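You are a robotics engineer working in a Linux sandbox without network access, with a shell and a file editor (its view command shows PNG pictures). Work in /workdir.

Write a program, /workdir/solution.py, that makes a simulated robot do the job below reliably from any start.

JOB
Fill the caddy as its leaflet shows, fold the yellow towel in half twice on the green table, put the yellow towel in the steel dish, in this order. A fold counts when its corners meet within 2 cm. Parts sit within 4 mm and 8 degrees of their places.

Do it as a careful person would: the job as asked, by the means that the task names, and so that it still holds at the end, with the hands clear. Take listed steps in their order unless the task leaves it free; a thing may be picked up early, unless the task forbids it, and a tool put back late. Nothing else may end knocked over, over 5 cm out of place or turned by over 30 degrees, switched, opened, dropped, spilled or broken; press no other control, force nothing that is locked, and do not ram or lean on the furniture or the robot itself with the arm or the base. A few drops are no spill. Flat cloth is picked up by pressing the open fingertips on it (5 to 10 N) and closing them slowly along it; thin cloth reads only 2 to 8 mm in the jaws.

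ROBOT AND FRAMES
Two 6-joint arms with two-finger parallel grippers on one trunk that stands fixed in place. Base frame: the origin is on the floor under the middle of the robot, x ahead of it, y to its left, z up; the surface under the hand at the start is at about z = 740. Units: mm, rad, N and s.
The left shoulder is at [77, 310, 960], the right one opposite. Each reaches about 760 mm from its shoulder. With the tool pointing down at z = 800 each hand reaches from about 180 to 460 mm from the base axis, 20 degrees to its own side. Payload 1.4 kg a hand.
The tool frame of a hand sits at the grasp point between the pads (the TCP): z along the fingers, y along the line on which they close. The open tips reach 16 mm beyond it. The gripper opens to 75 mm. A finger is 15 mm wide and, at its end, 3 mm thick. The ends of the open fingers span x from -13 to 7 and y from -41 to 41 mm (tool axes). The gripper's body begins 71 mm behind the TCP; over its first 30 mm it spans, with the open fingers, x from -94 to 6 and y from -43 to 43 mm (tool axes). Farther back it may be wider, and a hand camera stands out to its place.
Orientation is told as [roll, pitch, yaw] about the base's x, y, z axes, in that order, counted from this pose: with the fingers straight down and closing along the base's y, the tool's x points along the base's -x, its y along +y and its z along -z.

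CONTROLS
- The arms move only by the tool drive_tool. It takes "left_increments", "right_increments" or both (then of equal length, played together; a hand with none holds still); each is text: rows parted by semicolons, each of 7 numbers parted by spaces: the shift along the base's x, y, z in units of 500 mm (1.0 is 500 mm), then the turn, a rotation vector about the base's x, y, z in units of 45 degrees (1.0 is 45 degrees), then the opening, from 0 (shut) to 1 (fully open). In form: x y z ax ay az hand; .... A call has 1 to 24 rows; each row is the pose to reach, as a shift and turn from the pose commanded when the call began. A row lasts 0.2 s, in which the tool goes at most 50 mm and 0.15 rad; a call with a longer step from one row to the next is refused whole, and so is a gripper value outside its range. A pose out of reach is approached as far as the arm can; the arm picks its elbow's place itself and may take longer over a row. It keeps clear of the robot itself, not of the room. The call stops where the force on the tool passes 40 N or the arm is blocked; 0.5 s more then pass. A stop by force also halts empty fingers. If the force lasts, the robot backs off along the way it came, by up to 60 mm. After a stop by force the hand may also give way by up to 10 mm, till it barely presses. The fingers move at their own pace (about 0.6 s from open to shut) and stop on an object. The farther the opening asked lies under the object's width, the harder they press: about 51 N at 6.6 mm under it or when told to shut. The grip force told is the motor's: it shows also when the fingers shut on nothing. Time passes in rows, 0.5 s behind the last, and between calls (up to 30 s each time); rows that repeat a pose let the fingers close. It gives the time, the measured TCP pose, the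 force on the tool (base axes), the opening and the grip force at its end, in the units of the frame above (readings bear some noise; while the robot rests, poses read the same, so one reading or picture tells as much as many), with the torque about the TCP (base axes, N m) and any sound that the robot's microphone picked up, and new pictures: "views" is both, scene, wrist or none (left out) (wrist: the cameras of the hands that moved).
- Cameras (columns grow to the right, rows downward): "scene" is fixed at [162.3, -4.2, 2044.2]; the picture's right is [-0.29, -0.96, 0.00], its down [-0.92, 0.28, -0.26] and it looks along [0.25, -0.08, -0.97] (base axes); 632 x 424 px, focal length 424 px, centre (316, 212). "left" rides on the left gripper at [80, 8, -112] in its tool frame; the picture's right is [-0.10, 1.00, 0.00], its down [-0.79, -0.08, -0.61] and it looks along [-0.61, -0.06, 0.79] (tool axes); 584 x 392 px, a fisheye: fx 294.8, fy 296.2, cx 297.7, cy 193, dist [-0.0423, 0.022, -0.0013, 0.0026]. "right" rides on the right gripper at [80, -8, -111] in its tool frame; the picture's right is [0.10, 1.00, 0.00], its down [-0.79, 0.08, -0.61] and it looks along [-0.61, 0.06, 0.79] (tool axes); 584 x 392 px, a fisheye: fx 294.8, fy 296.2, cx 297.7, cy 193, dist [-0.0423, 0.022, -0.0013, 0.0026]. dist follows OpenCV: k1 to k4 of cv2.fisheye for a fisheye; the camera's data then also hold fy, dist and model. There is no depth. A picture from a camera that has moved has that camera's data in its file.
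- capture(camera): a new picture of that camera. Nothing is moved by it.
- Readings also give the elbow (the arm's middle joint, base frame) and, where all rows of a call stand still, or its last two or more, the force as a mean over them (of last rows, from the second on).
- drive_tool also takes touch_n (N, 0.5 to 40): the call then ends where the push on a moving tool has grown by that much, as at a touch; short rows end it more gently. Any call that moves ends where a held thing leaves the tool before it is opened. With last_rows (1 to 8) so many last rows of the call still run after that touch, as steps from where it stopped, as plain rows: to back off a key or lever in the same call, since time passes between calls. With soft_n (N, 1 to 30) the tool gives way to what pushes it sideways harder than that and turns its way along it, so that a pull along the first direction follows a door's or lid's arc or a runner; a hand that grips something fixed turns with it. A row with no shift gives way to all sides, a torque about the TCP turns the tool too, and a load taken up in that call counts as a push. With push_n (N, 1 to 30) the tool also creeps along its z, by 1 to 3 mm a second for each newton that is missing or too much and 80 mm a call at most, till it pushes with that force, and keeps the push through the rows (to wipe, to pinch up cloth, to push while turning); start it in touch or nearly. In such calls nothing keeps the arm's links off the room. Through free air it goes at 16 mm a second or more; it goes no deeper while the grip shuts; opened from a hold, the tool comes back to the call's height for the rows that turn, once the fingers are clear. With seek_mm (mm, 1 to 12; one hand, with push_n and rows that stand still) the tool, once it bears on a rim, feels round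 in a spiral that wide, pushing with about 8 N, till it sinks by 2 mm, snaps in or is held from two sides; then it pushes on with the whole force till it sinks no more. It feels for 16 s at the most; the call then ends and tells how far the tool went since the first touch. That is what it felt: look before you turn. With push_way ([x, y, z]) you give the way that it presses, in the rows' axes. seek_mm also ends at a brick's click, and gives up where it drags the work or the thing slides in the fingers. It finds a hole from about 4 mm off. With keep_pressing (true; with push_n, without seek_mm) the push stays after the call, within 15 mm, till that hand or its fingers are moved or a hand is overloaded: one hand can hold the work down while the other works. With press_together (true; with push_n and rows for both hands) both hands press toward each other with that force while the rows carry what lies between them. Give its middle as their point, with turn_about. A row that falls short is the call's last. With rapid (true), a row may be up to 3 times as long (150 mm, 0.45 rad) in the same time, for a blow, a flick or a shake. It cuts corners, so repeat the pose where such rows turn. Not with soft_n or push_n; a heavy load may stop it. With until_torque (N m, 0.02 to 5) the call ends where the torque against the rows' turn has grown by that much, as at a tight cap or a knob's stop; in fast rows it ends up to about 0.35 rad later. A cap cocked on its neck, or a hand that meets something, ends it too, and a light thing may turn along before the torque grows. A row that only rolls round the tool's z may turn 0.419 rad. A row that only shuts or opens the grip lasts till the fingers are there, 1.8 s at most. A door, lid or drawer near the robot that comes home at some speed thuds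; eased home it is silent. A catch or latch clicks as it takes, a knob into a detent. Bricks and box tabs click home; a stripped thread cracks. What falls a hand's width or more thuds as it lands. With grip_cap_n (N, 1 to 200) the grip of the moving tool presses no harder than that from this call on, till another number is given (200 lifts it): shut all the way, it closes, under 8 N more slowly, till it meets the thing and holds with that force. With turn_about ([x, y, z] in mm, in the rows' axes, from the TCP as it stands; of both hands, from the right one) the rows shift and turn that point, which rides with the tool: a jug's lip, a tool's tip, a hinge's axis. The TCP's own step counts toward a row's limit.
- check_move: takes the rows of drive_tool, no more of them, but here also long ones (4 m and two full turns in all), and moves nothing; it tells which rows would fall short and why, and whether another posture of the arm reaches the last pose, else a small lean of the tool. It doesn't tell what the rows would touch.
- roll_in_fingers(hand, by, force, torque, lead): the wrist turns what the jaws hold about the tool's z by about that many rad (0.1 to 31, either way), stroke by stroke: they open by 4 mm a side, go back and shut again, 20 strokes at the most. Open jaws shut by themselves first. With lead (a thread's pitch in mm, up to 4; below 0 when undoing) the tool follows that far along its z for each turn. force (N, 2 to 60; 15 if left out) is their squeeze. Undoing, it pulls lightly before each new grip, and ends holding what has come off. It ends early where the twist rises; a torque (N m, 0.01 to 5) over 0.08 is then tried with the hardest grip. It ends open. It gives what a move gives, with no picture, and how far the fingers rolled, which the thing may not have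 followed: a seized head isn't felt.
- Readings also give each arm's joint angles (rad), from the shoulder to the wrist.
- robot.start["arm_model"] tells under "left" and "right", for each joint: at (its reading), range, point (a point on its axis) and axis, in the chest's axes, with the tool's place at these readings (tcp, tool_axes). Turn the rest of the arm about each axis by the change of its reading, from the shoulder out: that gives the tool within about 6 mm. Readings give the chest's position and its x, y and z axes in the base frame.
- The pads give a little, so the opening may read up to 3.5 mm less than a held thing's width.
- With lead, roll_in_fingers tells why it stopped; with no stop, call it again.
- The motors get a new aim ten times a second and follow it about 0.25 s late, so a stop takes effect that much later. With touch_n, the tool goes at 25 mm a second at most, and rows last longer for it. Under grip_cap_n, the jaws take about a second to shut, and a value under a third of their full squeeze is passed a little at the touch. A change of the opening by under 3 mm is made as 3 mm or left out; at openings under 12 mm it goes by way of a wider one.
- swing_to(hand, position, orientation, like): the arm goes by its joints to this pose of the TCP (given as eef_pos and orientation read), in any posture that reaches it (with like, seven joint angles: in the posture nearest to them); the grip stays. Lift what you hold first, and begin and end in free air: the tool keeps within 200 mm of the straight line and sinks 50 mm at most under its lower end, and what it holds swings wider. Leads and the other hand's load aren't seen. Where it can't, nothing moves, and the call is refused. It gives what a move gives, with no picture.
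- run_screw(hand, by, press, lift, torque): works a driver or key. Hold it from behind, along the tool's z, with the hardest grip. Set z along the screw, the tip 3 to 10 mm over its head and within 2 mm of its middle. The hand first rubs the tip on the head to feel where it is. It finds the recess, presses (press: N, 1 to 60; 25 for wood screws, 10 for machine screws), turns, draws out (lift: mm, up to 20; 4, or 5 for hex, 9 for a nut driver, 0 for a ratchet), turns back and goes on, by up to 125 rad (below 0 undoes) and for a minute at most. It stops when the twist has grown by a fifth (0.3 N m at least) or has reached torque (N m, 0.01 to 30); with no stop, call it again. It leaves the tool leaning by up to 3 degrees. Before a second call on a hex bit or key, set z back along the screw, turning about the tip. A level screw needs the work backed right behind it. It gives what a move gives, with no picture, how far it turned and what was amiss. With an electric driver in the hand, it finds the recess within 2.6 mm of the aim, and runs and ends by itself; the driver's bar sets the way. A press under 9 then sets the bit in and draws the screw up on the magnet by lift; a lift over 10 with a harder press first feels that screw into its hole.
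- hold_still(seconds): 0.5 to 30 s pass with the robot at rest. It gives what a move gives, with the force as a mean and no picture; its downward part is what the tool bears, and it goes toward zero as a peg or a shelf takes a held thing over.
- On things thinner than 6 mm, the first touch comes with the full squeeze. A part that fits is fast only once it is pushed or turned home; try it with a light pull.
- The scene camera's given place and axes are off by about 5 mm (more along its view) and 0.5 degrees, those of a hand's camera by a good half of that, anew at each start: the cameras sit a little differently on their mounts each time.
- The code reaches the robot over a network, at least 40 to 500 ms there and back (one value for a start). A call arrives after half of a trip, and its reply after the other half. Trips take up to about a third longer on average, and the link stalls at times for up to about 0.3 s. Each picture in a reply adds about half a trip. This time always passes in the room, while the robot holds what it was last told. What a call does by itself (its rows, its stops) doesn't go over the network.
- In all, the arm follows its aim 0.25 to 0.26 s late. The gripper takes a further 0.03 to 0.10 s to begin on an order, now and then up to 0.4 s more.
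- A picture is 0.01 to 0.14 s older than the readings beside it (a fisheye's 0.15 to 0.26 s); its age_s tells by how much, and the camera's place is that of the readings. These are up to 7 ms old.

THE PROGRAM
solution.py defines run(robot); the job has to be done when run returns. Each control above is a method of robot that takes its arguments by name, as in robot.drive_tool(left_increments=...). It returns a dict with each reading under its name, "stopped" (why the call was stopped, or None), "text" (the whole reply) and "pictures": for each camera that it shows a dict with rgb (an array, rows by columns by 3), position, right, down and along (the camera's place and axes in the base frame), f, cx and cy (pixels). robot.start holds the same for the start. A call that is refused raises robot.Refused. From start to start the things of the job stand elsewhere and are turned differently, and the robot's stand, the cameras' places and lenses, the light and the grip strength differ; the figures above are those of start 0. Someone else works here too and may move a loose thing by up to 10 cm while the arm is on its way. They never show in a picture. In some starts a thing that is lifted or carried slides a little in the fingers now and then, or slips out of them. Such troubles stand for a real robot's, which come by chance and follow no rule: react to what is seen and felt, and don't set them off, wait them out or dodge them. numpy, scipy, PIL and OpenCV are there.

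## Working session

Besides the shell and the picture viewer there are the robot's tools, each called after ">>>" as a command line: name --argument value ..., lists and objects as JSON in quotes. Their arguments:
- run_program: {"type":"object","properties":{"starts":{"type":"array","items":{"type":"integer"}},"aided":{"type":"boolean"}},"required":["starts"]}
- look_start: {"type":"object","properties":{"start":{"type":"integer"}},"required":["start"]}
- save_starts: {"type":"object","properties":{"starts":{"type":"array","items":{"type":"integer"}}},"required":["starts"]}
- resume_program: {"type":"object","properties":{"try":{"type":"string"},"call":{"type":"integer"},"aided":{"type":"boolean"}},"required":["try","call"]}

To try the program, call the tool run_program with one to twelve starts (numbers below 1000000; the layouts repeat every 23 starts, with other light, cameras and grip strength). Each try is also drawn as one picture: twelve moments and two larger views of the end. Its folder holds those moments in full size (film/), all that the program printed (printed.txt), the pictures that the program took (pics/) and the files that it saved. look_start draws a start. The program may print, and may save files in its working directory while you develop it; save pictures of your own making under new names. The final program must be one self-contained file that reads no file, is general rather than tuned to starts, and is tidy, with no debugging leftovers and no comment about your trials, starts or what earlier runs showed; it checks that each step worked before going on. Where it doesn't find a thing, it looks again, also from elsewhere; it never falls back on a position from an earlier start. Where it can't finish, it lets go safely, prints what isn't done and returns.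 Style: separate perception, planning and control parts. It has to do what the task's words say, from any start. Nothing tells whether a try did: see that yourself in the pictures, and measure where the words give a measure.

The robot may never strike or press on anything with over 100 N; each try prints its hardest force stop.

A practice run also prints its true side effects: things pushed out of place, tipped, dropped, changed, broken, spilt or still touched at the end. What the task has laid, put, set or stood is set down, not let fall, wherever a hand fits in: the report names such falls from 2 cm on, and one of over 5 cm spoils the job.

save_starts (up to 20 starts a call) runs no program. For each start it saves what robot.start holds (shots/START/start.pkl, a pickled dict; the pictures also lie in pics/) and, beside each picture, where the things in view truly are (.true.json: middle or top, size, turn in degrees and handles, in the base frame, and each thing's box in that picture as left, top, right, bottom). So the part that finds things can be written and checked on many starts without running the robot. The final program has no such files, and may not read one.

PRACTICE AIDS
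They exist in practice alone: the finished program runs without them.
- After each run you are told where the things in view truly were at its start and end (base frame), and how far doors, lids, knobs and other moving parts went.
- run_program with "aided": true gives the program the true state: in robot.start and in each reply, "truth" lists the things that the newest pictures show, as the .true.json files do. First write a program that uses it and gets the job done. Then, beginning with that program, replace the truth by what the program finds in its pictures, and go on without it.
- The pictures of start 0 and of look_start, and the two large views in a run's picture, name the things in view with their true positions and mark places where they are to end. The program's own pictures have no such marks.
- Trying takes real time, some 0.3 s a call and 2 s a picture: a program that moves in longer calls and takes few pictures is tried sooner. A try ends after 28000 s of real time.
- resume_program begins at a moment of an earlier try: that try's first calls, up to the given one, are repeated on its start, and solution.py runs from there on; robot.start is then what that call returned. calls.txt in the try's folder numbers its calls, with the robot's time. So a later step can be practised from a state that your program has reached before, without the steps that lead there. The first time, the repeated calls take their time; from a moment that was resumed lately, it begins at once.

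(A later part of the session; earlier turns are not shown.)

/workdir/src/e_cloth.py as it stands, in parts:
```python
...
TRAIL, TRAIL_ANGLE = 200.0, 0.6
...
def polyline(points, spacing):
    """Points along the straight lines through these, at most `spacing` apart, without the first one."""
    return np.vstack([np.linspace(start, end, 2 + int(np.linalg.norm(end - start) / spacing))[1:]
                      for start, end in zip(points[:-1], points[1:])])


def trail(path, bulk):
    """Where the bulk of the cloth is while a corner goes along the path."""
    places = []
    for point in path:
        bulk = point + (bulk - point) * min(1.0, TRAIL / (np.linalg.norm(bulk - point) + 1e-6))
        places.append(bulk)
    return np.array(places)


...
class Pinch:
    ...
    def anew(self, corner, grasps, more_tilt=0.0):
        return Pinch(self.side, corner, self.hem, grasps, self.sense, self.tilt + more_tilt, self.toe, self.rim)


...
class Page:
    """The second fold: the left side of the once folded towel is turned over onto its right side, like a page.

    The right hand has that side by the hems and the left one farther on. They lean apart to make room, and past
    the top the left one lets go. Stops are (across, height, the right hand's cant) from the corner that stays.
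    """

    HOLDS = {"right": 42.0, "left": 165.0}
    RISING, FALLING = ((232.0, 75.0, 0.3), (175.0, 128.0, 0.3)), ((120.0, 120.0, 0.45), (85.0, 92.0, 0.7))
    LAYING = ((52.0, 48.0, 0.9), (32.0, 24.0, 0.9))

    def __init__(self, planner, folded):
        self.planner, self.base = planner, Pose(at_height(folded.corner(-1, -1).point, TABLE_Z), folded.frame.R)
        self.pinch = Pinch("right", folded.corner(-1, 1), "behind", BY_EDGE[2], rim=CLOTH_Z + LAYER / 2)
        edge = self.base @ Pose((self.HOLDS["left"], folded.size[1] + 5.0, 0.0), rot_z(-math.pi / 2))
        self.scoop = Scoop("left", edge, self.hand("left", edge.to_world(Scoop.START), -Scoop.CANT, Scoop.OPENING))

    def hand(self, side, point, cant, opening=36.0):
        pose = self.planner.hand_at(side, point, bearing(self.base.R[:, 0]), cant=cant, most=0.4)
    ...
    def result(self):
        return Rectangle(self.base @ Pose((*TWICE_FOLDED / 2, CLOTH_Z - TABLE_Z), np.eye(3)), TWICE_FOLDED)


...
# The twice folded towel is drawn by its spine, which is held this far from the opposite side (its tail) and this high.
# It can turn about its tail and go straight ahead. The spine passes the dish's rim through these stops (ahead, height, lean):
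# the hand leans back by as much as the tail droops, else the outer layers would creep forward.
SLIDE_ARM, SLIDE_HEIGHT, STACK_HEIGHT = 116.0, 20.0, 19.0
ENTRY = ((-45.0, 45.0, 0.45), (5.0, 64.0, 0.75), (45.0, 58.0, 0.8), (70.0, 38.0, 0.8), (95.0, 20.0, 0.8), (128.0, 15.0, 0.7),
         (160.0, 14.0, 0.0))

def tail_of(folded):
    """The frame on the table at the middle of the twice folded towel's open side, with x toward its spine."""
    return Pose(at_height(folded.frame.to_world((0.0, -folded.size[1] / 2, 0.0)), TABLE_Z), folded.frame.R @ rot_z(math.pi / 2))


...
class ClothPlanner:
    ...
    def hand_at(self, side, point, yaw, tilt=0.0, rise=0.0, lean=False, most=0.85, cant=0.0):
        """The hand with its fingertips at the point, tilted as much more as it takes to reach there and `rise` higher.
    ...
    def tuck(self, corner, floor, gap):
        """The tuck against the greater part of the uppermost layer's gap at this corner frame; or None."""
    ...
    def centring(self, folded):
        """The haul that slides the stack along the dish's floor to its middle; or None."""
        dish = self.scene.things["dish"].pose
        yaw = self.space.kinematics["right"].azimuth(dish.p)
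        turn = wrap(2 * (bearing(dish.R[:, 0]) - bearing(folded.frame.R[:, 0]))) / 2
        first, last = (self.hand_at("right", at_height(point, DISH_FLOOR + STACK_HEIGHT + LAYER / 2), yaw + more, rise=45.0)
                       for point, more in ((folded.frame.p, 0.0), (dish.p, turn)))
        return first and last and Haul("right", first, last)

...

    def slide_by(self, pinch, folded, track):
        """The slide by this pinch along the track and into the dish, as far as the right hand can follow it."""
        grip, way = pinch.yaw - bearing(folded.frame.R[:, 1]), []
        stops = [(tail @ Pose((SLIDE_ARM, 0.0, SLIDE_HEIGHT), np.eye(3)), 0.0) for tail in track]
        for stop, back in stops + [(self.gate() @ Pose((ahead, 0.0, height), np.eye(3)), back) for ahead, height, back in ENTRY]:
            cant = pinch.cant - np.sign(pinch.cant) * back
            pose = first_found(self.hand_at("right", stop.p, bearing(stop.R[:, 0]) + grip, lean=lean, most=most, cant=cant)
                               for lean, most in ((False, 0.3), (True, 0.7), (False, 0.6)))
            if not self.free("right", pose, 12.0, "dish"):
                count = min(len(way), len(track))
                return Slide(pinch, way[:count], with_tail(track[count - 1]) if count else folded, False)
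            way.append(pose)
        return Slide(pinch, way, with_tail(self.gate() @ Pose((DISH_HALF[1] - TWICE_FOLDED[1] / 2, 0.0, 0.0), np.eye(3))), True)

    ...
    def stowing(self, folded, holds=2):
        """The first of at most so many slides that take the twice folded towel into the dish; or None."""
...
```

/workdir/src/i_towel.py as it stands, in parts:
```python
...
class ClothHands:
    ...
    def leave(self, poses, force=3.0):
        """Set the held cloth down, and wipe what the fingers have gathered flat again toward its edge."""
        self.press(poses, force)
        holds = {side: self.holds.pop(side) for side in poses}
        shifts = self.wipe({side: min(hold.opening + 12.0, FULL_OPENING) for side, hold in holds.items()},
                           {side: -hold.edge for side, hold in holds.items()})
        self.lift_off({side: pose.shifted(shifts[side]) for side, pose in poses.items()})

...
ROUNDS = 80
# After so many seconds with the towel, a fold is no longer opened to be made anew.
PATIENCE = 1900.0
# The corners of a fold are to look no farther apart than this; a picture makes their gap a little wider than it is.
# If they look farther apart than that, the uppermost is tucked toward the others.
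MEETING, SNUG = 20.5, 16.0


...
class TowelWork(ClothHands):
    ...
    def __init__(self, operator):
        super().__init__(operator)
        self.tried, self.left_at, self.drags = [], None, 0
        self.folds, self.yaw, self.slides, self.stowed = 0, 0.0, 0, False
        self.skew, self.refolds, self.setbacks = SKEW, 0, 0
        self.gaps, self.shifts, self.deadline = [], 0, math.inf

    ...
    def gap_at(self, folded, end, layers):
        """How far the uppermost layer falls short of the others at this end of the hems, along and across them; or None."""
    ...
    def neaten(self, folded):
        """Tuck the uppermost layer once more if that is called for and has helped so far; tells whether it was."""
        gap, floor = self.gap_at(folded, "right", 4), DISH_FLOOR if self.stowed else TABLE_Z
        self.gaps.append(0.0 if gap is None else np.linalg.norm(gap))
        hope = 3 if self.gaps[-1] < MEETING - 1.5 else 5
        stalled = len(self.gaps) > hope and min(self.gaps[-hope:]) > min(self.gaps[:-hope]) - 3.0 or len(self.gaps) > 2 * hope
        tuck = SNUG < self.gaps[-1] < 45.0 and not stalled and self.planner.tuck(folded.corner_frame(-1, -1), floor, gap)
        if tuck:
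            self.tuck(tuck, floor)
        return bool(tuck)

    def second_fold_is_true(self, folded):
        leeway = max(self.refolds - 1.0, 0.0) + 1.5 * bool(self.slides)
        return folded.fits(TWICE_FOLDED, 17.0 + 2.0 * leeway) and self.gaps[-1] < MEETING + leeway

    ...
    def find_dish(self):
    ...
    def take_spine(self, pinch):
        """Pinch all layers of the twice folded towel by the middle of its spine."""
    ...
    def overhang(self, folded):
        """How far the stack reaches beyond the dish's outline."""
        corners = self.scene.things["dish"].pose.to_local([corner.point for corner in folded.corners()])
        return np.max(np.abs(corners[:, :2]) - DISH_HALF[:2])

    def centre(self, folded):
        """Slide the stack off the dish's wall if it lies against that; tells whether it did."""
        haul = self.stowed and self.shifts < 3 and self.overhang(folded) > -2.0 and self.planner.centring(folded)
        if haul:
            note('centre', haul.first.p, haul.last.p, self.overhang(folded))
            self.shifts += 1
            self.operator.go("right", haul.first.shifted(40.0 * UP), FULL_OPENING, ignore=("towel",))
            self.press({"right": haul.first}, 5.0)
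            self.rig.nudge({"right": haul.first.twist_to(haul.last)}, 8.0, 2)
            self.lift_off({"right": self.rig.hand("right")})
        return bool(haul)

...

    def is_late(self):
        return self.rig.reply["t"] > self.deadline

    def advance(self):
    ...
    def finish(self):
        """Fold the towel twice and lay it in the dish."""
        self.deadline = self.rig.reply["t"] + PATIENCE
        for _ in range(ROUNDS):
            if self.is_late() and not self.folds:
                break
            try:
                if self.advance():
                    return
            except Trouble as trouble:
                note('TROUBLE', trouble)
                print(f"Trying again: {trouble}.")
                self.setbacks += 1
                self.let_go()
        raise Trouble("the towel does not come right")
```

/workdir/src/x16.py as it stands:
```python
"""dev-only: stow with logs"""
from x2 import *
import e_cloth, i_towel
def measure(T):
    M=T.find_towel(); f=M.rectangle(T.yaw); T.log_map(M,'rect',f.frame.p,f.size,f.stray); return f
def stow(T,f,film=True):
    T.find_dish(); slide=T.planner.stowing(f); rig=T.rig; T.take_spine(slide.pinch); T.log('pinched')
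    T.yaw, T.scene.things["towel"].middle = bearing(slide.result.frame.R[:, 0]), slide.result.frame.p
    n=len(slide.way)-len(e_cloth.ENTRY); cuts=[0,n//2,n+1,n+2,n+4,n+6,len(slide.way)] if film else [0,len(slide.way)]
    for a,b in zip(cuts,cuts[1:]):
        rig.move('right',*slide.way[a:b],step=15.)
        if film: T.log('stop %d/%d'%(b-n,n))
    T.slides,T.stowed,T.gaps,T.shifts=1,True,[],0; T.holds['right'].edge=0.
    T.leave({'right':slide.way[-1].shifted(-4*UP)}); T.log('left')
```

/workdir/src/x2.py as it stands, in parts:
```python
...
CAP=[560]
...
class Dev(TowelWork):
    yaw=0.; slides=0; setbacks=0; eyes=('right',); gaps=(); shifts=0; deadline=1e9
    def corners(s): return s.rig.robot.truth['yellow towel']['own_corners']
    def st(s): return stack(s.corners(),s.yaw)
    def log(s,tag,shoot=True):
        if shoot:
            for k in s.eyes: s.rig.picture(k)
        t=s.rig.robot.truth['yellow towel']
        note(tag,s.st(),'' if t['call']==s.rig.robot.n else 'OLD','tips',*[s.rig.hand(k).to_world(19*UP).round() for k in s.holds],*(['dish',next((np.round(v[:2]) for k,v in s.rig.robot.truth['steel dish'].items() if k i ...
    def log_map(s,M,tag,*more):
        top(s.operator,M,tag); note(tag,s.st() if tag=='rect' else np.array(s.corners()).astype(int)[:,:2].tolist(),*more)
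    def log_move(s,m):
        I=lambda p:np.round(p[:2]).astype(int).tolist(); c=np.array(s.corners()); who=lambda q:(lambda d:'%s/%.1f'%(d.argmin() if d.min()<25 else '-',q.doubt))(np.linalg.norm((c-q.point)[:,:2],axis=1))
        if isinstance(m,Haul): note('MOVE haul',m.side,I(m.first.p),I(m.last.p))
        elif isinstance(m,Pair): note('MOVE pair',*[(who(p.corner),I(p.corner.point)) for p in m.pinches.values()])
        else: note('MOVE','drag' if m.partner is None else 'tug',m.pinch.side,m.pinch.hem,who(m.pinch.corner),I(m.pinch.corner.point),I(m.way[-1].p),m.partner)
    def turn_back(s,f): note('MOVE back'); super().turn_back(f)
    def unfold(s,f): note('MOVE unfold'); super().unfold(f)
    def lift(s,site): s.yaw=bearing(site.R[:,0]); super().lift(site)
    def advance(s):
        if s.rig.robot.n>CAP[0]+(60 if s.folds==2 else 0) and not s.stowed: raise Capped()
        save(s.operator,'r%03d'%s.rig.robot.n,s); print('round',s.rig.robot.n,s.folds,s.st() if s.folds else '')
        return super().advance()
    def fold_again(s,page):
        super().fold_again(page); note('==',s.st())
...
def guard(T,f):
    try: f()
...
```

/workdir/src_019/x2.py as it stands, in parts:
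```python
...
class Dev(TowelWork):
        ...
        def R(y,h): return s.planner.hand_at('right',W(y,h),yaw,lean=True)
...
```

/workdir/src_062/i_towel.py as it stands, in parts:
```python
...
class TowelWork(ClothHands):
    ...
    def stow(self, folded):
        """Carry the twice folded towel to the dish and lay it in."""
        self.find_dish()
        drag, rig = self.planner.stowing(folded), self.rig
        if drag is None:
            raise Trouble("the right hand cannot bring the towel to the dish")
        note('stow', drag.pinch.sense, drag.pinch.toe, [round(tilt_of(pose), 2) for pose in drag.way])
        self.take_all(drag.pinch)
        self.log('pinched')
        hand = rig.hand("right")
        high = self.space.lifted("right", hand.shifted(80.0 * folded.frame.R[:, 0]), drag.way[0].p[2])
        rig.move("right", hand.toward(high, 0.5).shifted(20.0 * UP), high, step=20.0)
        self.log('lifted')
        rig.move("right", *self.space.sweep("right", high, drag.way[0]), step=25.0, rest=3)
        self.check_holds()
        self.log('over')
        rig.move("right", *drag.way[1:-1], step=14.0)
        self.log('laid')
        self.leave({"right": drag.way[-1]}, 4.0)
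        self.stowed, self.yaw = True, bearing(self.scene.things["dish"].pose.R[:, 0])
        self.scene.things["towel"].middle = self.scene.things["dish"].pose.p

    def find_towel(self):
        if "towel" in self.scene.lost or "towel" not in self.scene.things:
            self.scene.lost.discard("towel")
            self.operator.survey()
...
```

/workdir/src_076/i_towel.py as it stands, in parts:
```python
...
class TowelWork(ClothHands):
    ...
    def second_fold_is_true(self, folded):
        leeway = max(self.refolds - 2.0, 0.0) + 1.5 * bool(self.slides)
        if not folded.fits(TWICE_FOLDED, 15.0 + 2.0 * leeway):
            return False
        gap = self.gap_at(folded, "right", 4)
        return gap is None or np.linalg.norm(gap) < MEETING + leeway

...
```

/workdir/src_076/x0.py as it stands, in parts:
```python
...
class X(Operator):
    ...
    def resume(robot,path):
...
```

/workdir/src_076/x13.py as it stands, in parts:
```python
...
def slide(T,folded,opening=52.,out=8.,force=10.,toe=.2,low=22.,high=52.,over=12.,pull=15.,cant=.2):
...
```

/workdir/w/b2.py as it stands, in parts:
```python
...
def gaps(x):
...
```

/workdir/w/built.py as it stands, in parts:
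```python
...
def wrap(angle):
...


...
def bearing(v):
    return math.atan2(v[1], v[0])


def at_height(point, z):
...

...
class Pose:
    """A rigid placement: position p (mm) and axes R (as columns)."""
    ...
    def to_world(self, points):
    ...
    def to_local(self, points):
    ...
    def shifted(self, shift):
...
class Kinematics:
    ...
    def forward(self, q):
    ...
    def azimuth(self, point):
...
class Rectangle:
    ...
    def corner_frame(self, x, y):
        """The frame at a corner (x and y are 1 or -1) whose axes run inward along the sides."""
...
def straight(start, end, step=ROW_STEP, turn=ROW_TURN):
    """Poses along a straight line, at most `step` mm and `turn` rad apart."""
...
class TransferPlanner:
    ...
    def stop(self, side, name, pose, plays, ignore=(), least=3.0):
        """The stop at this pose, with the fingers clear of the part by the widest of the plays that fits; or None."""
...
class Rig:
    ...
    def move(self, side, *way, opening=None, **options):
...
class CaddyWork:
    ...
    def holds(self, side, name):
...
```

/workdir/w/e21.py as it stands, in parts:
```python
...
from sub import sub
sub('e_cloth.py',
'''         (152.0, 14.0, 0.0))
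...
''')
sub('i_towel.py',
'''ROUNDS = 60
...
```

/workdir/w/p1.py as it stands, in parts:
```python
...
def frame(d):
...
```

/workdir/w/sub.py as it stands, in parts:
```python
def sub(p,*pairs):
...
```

```bash
cd /workdir; cat >> src/x16.py <<'EOF'
def stow2(T,f,end=152.):
    e_cloth.ENTRY=e_cloth.ENTRY[:-1]+((end,14.,0.),)
    T.gap_at(f,'right',4); T.find_dish(); slide=T.planner.stowing(f); rig=T.rig; T.take_spine(slide.pinch); T.log('pinched')
    T.yaw, T.scene.things["towel"].middle = bearing(slide.result.frame.R[:, 0]), slide.result.frame.p
    rig.move('right',*slide.way,step=15.); T.log('in')
    T.slides,T.stowed,T.gaps,T.shifts=1,True,[],0; T.holds['right'].edge=0.
    T.leave({'right':slide.way[-1].shifted(-4*UP)}); T.log('left')
def midtuck(T,f,x,force=6.,stroke=None):
    gap=T.gap_at(f,'right',4); fr=f.corner_frame(-1,-1)
    t=T.planner.tuck(fr,DISH_FLOOR,np.array([0.,gap[1]])); t.pose=t.pose.shifted((x-18)*fr.R[:,0]); t.stroke=stroke or t.stroke
    T.tuck(t,DISH_FLOOR); T.log('tucked')
EOF
cat > solution.py <<'EOF'
import sys; sys.path.insert(0,'/workdir/src')
from x16 import *
def run(robot):
    op,T=resume(robot,'/workdir/runs/076_start79/state_r315.pkl'); T.gaps=[]; CAP[0]=9999
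    def work():
        stow2(T,measure(T))
        midtuck(T,measure(T),95.); midtuck(T,measure(T),65.); measure(T)
    guard(T,work); print('END',T.st())
EOF
```

```text
(no output)
```

>>> resume_program --try "076_start79" --call 315 --aided true

```text
start 79: the program ran to its end; ended at 760 s after 85 calls; force stops 0; side effects: none; picture: runs/079_start79/film.png
truly, at the start (base frame, mm): wooden caddy middle [291.0, 224.0, 752.0], turned -85.0 degrees; lather bowl middle [460.0, 87.0, 761.0], turned -161.0 degrees; lather brush middle [404.0, 346.0, 785.0], turned -88.0 degrees; wax stick middle [606.0, 84.0, 768.0], turned -162.0 degrees; aftershave flask middle [470.0, 257.0, 785.0], turned -74.0 degrees; talc shaker middle [584.0, -2.0, 777.0], turned 36.0 degrees; beard oil middle [478.0, 198.0, 772.0], turned -159.0 degrees; soap cake middle [550.0, 84.0, 753.0], turned -155.0 degrees; bowl lid middle [506.0, 389.0, 753.0], turned -138.0 degrees; yellow towel middle [428.0, -141.0, 760.0], its own corners [[433.0, -73.0, 743.0], [346.0, -205.0, 747.0], [480.0, -294.0, 743.0], [517.0, -92.0, 743.0]], 31% lying open; green table top [560.0, -100.0, 740.0], turned -90.0 degrees; steel dish top [395.0, -485.0, 744.0], turned -90.0 degrees; steel dish middle [395.0, -485.0, 755.0], turned -90.0 degrees; caddy leaflet middle [758.0, 214.0, 873.0], turned -88.0 degrees
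truly, at the end (base frame, mm): wooden caddy middle [295.0, 267.0, 752.0], turned -90.0 degrees; lather bowl middle [283.0, 334.0, 768.0], turned -141.0 degrees; lather brush middle [316.0, 270.0, 792.0], turned -162.0 degrees; wax stick middle [265.0, 270.0, 775.0], turned -133.0 degrees; aftershave flask middle [312.0, 224.0, 792.0], turned -113.0 degrees; talc shaker middle [279.0, 179.0, 784.0], turned 65.0 degrees; beard oil middle [260.0, 227.0, 779.0], turned -167.0 degrees; bowl lid middle [283.0, 333.0, 796.0], turned -157.0 degrees; yellow towel middle [421.0, -452.0, 756.0], its own corners [[523.0, -417.0, 768.0], [529.0, -404.0, 765.0], [522.0, -401.0, 751.0], [515.0, -396.0, 747.0]], 25% lying open; green table top [560.0, -100.0, 740.0], turned -90.0 degrees; steel dish top [395.0, -485.0, 744.0], turned -90.0 degrees; steel dish middle [395.0, -485.0, 755.0], turned -90.0 degrees; label feeder middle [441.0, 880.0, 777.0], turned -90.0 degrees
END four 3210[515,-396,747] [-7,5,4] [-14,9,18] [-7,21,21] max 22
```

```bash
cd /workdir; cat runs/079*/dbg.txt | sed -e "s/array//g; s/  */ /g" | cut -c1-170; ls runs/079*/pics | tr '\n' ' '
```

```text
319 rect four 3210[336,-200,743] [-3,3,5] [-7,5,20] [3,16,21] max 16 [ 422.1 -115.4 743. ] [201. 150.7] 3.68
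322 gap right [ 8.5 16.5] [-27. -1. 271.]
328 dish [ 392.1 -483.1 755. ] [ 389.3 -483.4 755. ]
332 edge right [ 0.8 -7.8 0. ]
338 pinch right 52.0 10.0 tilt 17.88 width 7.4
340 pinched four 3210[334,-191,743] [-3,3,5] [-9,5,19] [3,16,19] max 16 tips [398. -84. 762.] dish [ 395. -485.]
346 in four 3210[503,-450,747] [-7,9,4] [-13,15,18] [0,21,20] max 21 tips [ 387. -523. 761.] dish [ 395. -485.]
354 left four 3210[514,-424,747] [-7,10,4] [-14,14,18] [-2,23,20] max 23 tips dish [ 395. -485.]
357 rect four 3210[514,-424,747] [-7,10,4] [-14,14,18] [-2,23,20] max 23 [ 421.1 -466.9 750. ] [215.2 143.1] 16.54
360 gap right [12. 19.8] [-37. -76. 233.]
363 tuck None 49.75 22.75 0.19
371 tucked four 3210[516,-409,747] [-7,6,3] [-14,11,18] [-6,23,20] max 24 tips dish [ 395. -485.]
380 rect four 3210[516,-409,747] [-7,6,3] [-14,11,18] [-6,23,20] max 24 [ 416.4 -458.1 750. ] [202.1 140.1] 9.92
383 gap right [13.5 20. ] [-65. -62. 231.]
386 tuck None 50.0 23.0 0.13
394 tucked four 3210[515,-396,747] [-7,5,4] [-14,9,18] [-7,21,21] max 22 tips dish [ 395. -485.]
400 rect four 3210[515,-396,747] [-7,5,4] [-14,9,18] [-7,21,21] max 22 [ 425.2 -453.8 750. ] [213.1 129.5] 14.07
362_right.json 362_right.png 366_right.json 366_right.png 369_right.json 369_right.png 372_right.json 372_right.png 375_right.json 375_right.png 380_right.json 380_right.png 388_right.json 388_right.png 395_right.json 395_right.png 403_right.json 403_right.png 406_right.json 406_right.png 409_right.json 409_right.png 412_right.json 412_right.png 421_right.json 421_right.png 424_right.json 424_right.png 427_right.json 427_right.png 430_right.json 430_right.png 433_right.json 433_right.png 436_right.json 436_right.png 445_right.json 445_right.png 448_right.json 448_right.png 451_right.json 451_right.png 
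```

```bash
cd /workdir; for s in 70 71 72 73 76 79 81 77; do d=runs/076_start$s; echo "--- $s"; grep -E "^[0-9]+ (staying|near four|laid2? four|out four|pinch right 48|held)" $d/dbg.txt | sed -e "s/array//g; s/  */ /g; s/four [0-9]*//; s/right 48.0 11.0 tilt [0-9.]*//" | grep -v held | cut -c1-120 | head -14; done
```

```text
--- 70
510 pinch  width 7.2
522 staying [ 272.5 -202.5 740. ] [-3.2 -0.5 0. ]
525 near [274,-191,743] [5,-6,11] [7,37,92] [5,61,102] max 67 tips [ 312. -120. 831.] [ 434. -116. 835.]
531 staying [ 269.3 -202.9 740. ] [1.5 7.5 0. ]
531 laid [275,-193,743] [5,-6,9] [-1,-5,23] [6,13,37] max 19 tips [ 312. -171. 764.]
535 laid2 [275,-193,743] [5,-5,7] [4,-4,18] [8,16,34] max 21 tips [ 314. -164. 763.]
539 out [275,-195,743] [4,-6,7] [-6,-3,10] [-7,12,19] max 21 tips
--- 71
336 pinch  width 4.5
348 staying [ 292.1 -188.2 740. ] [-5.2 8. 0. ]
351 near [293,-167,743] [2,-3,6] [7,46,100] [23,84,105] max 89 tips [335. -98. 832.] [ 457. -103. 835.]
357 staying [ 287.2 -180. 740. ] [1.5 1. 0. ]
357 laid [295,-172,743] [2,-4,5] [4,-2,28] [24,28,40] max 38 tips [ 331. -150. 764.]
361 out [294,-174,743] [2,-3,5] [3,-4,17] [8,16,28] max 20 tips
585 pinch  width 6.8
597 staying [ 295. -223. 740.] [-4.5 5.5 0. ]
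600 near [297,-205,743] [2,-3,5] [17,98,103] [17,40,106] max 102 tips [ 333. -134. 830.] [ 453. -131. 832.]
605 staying [ 290.4 -217.6 740. ] [-0.5 4. 0. ]
605 laid [297,-209,743] [2,-3,5] [15,45,40] [12,-5,41] max 50 tips [ 331. -186. 764.]
609 laid2 [297,-208,743] [2,-4,5] [14,47,41] [14,-4,42] max 52 tips [ 333. -180. 765.]
613 out [297,-209,743] [1,-4,5] [-2,-12,13] [-4,0,21] max 12 tips
--- 72
699 pinch  width 4.2
711 staying [ 330.4 -267.6 740. ] [-13.8 3.2 0. ]
714 near [335,-256,743] [-20,4,2] [1,41,87] [6,53,99] max 55 tips [ 353. -180. 831.] [ 475. -165. 837.]
719 staying [ 316.4 -265.4 740. ] [0. 3.5 0. ]
719 laid [335,-259,743] [-20,3,2] [-1,4,13] [-5,13,25] max 20 tips [ 356. -230. 765.]
723 out [335,-260,743] [-19,2,1] [-5,4,12] [-8,14,13] max 19 tips
--- 73
335 pinch  width 7.0
346 staying [ 309.2 -193.6 740. ] [-4. 2.2 0. ]
349 near [314,-184,743] [1,-4,10] [25,92,91] [2,47,97] max 99 tips [ 350. -110. 831.] [ 471. -109. 829.]
354 staying [ 305.2 -191.3 740. ] [0.5 4. 0. ]
354 laid [315,-189,743] [1,-3,9] [-2,3,25] [25,41,34] max 50 tips [ 348. -161. 764.]
358 laid2 [317,-189,743] [1,-4,10] [-3,7,29] [24,46,33] max 55 tips [ 350. -156. 764.]
362 out [316,-190,743] [0,-4,8] [-2,-2,16] [0,13,27] max 17 tips
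581 pinch  width 6.2
592 staying [ 302.5 -192. 740. ] [-3. 0.5 0. ]
595 near [309,-183,745] [-1,-4,5] [-5,60,97] [19,68,101] max 74 tips [ 345. -108. 831.] [ 466. -109. 835.]
601 staying [ 299.6 -191.4 740. ] [0.5 5. 0. ]
601 laid [310,-188,745] [0,-5,6] [-7,10,28] [16,17,33] max 27 tips [ 342. -160. 764.]
605 laid2 [311,-188,745] [-1,-5,7] [-8,11,29] [16,20,33] max 30 tips [ 342. -155. 764.]
609 out [310,-189,744] [0,-5,5] [-11,6,17] [0,15,21] max 20 tips
--- 76
298 pinch  width 4.3
310 staying [ 307.9 -191.2 740. ] [-3.5 5.8 0. ]
313 near [308,-178,743] [2,2,12] [-8,65,95] [10,78,100] max 79 tips [ 346. -102. 832.] [467. -97. 834.]
319 staying [ 304.4 -185.5 740. ] [ 2.5 -1.5 0. ]
319 laid [311,-183,743] [2,2,9] [-10,16,26] [9,26,33] max 28 tips [ 347. -153. 765.]
323 out [311,-183,743] [1,2,7] [-11,11,16] [-9,23,19] max 25 tips
511 pinch  width 7.7
523 staying [ 271.5 -196.5 740. ] [-3.5 2.5 0. ]
526 near [272,-183,743] [1,-2,10] [7,44,99] [10,72,102] max 75 tips [ 315. -112. 833.] [ 436. -116. 835.]
531 staying [ 268.1 -193.9 740. ] [2. 1.5 0. ]
531 laid [274,-187,743] [2,-3,8] [0,-2,26] [5,24,33] max 27 tips [ 311. -163. 764.]
535 out [274,-190,743] [1,-2,6] [-7,-2,12] [2,9,23] max 14 tips
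--- 79
291 pinch  width 4.3
303 staying [ 334.6 -206.4 740. ] [-1.5 3.8 0. ]
306 near [336,-198,743] [-2,5,11] [2,55,97] [13,71,101] max 72 tips [ 367. -116. 831.] [ 488. -100. 833.]
311 staying [ 332.7 -202.8 740. ] [-0.5 2. 0. ]
311 laid [337,-199,743] [-2,3,8] [-2,10,32] [12,18,32] max 21 tips [ 370. -168. 763.]
315 out [336,-200,743] [-3,3,5] [-7,5,20] [3,16,21] max 16 tips
488 pinch  width 6.8
499 staying [ 334.5 -209.7 740. ] [-2. 1.5 0. ]
502 near [335,-199,743] [-1,-2,10] [14,98,98] [-6,63,109] max 101 tips [ 370. -122. 831.] [ 491. -111. 835.]
507 staying [ 332.4 -208.3 740. ] [-0.5 3. 0. ]
507 laid [336,-203,743] [0,-2,9] [-7,2,29] [12,48,36] max 52 tips [ 372. -173. 765.]
511 out [336,-206,743] [1,-4,5] [-7,-4,19] [1,3,24] max 11 tips
--- 81
350 pinch  width 8.4
362 staying [ 305.4 -220.3 740. ] [-1.5 2.8 0. ]
365 near [294,-214,743] [-2,-3,10] [17,94,106] [9,46,110] max 99 tips [ 349. -135. 833.] [ 470. -137. 837.]
371 staying [ 304. -217.5 740. ] [0.2 3. 0. ]
371 laid [295,-217,743] [-2,-2,10] [4,-3,36] [11,41,39] max 45 tips [ 346. -186. 764.]
375 out [294,-219,743] [-2,-3,6] [-1,-11,11] [-3,0,21] max 11 tips
--- 77
```

```bash
cd /workdir; cat > w/e22.py <<'EOF'
import sys; sys.path.insert(0,'w')
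from sub import sub
sub('e_cloth.py',
'''def trail(path, bulk):
    """Where the bulk of the cloth is while a corner goes along the path."""''','''def trail(path, bulk, length=TRAIL):
    """Where the bulk of the cloth is while it is drawn along the path."""''',
'''min(1.0, TRAIL / (np''','''min(1.0, length / (np''',
'''(160.0, 14.0, 0.0))''','''(163.0, 14.0, 0.0))''',
'''    HOLDS = {"right": 42.0, "left": 165.0}
    RISING, FALLING = ((232.0, 75.0, 0.3), (175.0, 128.0, 0.3)), ((120.0, 120.0, 0.45), (85.0, 92.0, 0.7))
    LAYING = ((52.0, 48.0, 0.9), (32.0, 24.0, 0.9))
''','''    HOLDS = {"right": 46.0, "left": 165.0}
    RISING, FALLING = ((232.0, 75.0, 0.3), (175.0, 128.0, 0.3)), ((120.0, 120.0, 0.45), (80.0, 92.0, 0.7))
    LAYING = ((40.0, 52.0, 0.9), (23.0, 24.0, 0.9))
''',
'''        dish = self.scene.things["dish"].pose
        yaw = self.space.kinematics["right"].azimuth(dish.p)
        turn = wrap(2 * (bearing(dish.R[:, 0]) - bearing(folded.frame.R[:, 0]))) / 2
        first, last = (self.hand_at("right", at_height(point, DISH_FLOOR + STACK_HEIGHT + LAYER / 2), yaw + more, rise=45.0)
                       for point, more in ((folded.frame.p, 0.0), (dish.p, turn)))
''','''        middle = self.scene.things["dish"].pose.p
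        yaw = self.space.kinematics["right"].azimuth(middle)
        first, last = (self.hand_at("right", at_height(point, DISH_FLOOR + STACK_HEIGHT + LAYER / 2), yaw, rise=45.0)
                       for point in (folded.frame.p, middle))
''',
'''    def slide_by(self, pinch, folded, track):
''','''    def entry(self, folded, track):
        """The spine's stops over the rim, as (frame, lean); they swerve so that the trailing stack comes to lie straight."""
        gate, start, choices = self.gate(), tail_of(folded), []
        before = [tail.to_world((SLIDE_ARM, 0.0, 0.0)) for tail in (start, *track)]
        for swerve in np.arange(-45.0, 46.0, 7.5):
            places = [(ahead, swerve * (1.0 - ahead / ENTRY[-1][0]) ** 0.7, height) for ahead, height, _ in ENTRY]
            path = polyline(np.vstack([before, gate.to_world(np.multiply(places, (1.0, 1.0, 0.0)))]), 10.0)
            pivot = trail(path, before[0] - SLIDE_PIVOT * start.R[:, 0], SLIDE_PIVOT)[-1]
            choices.append((abs(gate.to_local(pivot)[1]) + 0.1 * abs(swerve), places))
        return [(gate @ Pose(place, np.eye(3)), stop[2]) for place, stop in zip(min(choices)[1], ENTRY)]

    def slide_by(self, pinch, folded, track):
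''',
'''stops + [(self.gate() @ Pose((ahead, 0.0, height), np.eye(3)), back) for ahead, height, back in ENTRY]:''','''stops + self.entry(folded, track):''',
'''SLIDE_ARM, SLIDE_HEIGHT, STACK_HEIGHT = 116.0, 20.0, 19.0
''','''SLIDE_ARM, SLIDE_PIVOT, SLIDE_HEIGHT, STACK_HEIGHT = 116.0, 155.0, 20.0, 19.0
''',
'''# It can turn about its tail and go straight ahead. The spine passes the dish's rim through these stops (ahead, height, lean):
# the hand leans back by as much as the tail droops, else the outer layers would creep forward.
''','''# It can go straight ahead and turn about its tail, or more exactly about a pivot behind that.
# The spine passes the dish's rim through these stops (ahead, height, lean): the hand leans back by as much as
# the tail droops, else the upper layers would creep forward.
''')
sub('i_towel.py',
'''# After so many seconds with the towel, a fold is no longer opened to be made anew.
PATIENCE = 1900.0
''','''# After so many seconds with the towel, a fold is no longer opened to be made anew; and after so many it is given up.
PATIENCE, LIMIT = 1500.0, 2200.0
''',
'''# If they look farther apart than that, the uppermost is tucked toward the others.
MEETING, SNUG = 20.5, 16.0
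''','''# If they look farther apart than that, on the table and in the dish, the uppermost is tucked toward the others.
MEETING, SNUG = 20.5, (13.0, 17.0)
''',
'''self.gaps, self.shifts, self.deadline = [], 0, math.inf''','''self.gaps, self.shifts, self.began = [], 0, 0.0''',
'''        hope = 3 if self.gaps[-1] < MEETING - 1.5 else 5
        stalled = len(self.gaps) > hope and min(self.gaps[-hope:]) > min(self.gaps[:-hope]) - 3.0 or len(self.gaps) > 2 * hope
        tuck = SNUG < self.gaps[-1] < 45.0 and not stalled and self.planner.tuck(folded.corner_frame(-1, -1), floor, gap)
''','''        tries = 2 if self.gaps[-1] < MEETING else 3
        stalled = len(self.gaps) > 2 * tries or len(self.gaps) > tries and self.gaps[-1] > self.gaps[-1 - tries] - 3.0
        due = SNUG[self.stowed] < self.gaps[-1] < 40.0 and not stalled
        tuck = due and self.planner.tuck(folded.corner_frame(-1, -1), floor, gap)
''',
'''max(self.refolds - 1.0, 0.0) + 1.5 * bool(self.slides)''','''max(self.refolds - 2.0, 0.0)''',
'''self.overhang(folded) > -2.0''','''self.overhang(folded) > 1.0''',
'''    def is_late(self):
        return self.rig.reply["t"] > self.deadline
''','''    def is_late(self, seconds=PATIENCE):
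        return self.rig.reply["t"] > self.began + seconds
''',
'''        self.deadline = self.rig.reply["t"] + PATIENCE
''','''        self.began = self.rig.reply["t"]
''',
'''if self.is_late() and not self.folds:''','''if self.is_late(LIMIT) and not self.folds:''')
sub('x2.py','deadline=1e9','began=0.')
EOF
python w/e22.py; grep -n "'t'\|\"t\"" src/[a-j]*.py | head; grep -E "^(t|[0-9]+)" runs/076_start79/calls.txt | sed -n '178p;271p;315p;350p;511p;700p' | cut -c1-100
```

```text
src/h_caddy.py:327:                    note('==', name, side, round(math.degrees(math.acos(-transfer.pick.pose.R[2, 2]))), self.rig.reply['t'])
src/i_towel.py:618:        return self.rig.reply["t"] > self.began + seconds
src/i_towel.py:643:        self.began = self.rig.reply["t"]
178 349.3 s capture
271 517.6 s capture
315 594.8 s capture
350 678.0 s drive_tool
511 980.4 s capture
700 1362.6 s capture
```

```bash
cd /workdir; ls; ls src; wc -l src/*.py
```

```text
old
pics
runs
shots
solution.py
src
src_019
src_022
src_031
src_040
src_058
src_062
src_074
src_076
start0
w
__pycache__
a_geom.py
b_calib.py
c_things.py
d_scene.py
d_towel.py
dev.py
e_cloth.py
e_space.py
e_transfer.py
f_rig.py
g_moves.py
h_caddy.py
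header.txt
i_towel.py
j_job.py
m0.py
x0.py
x1.py
x11.py
x12.py
x13.py
x14.py
x15.py
x16.py
x2.py
   218 src/a_geom.py
   502 src/b_calib.py
   359 src/c_things.py
   143 src/d_scene.py
   287 src/d_towel.py
    36 src/dev.py
   637 src/e_cloth.py
   172 src/e_space.py
   179 src/e_transfer.py
   163 src/f_rig.py
   107 src/g_moves.py
   342 src/h_caddy.py
   655 src/i_towel.py
    51 src/j_job.py
    46 src/m0.py
   101 src/x0.py
    51 src/x1.py
    44 src/x11.py
    38 src/x12.py
    28 src/x13.py
    13 src/x14.py
    17 src/x15.py
    25 src/x16.py
    67 src/x2.py
  4281 total
```

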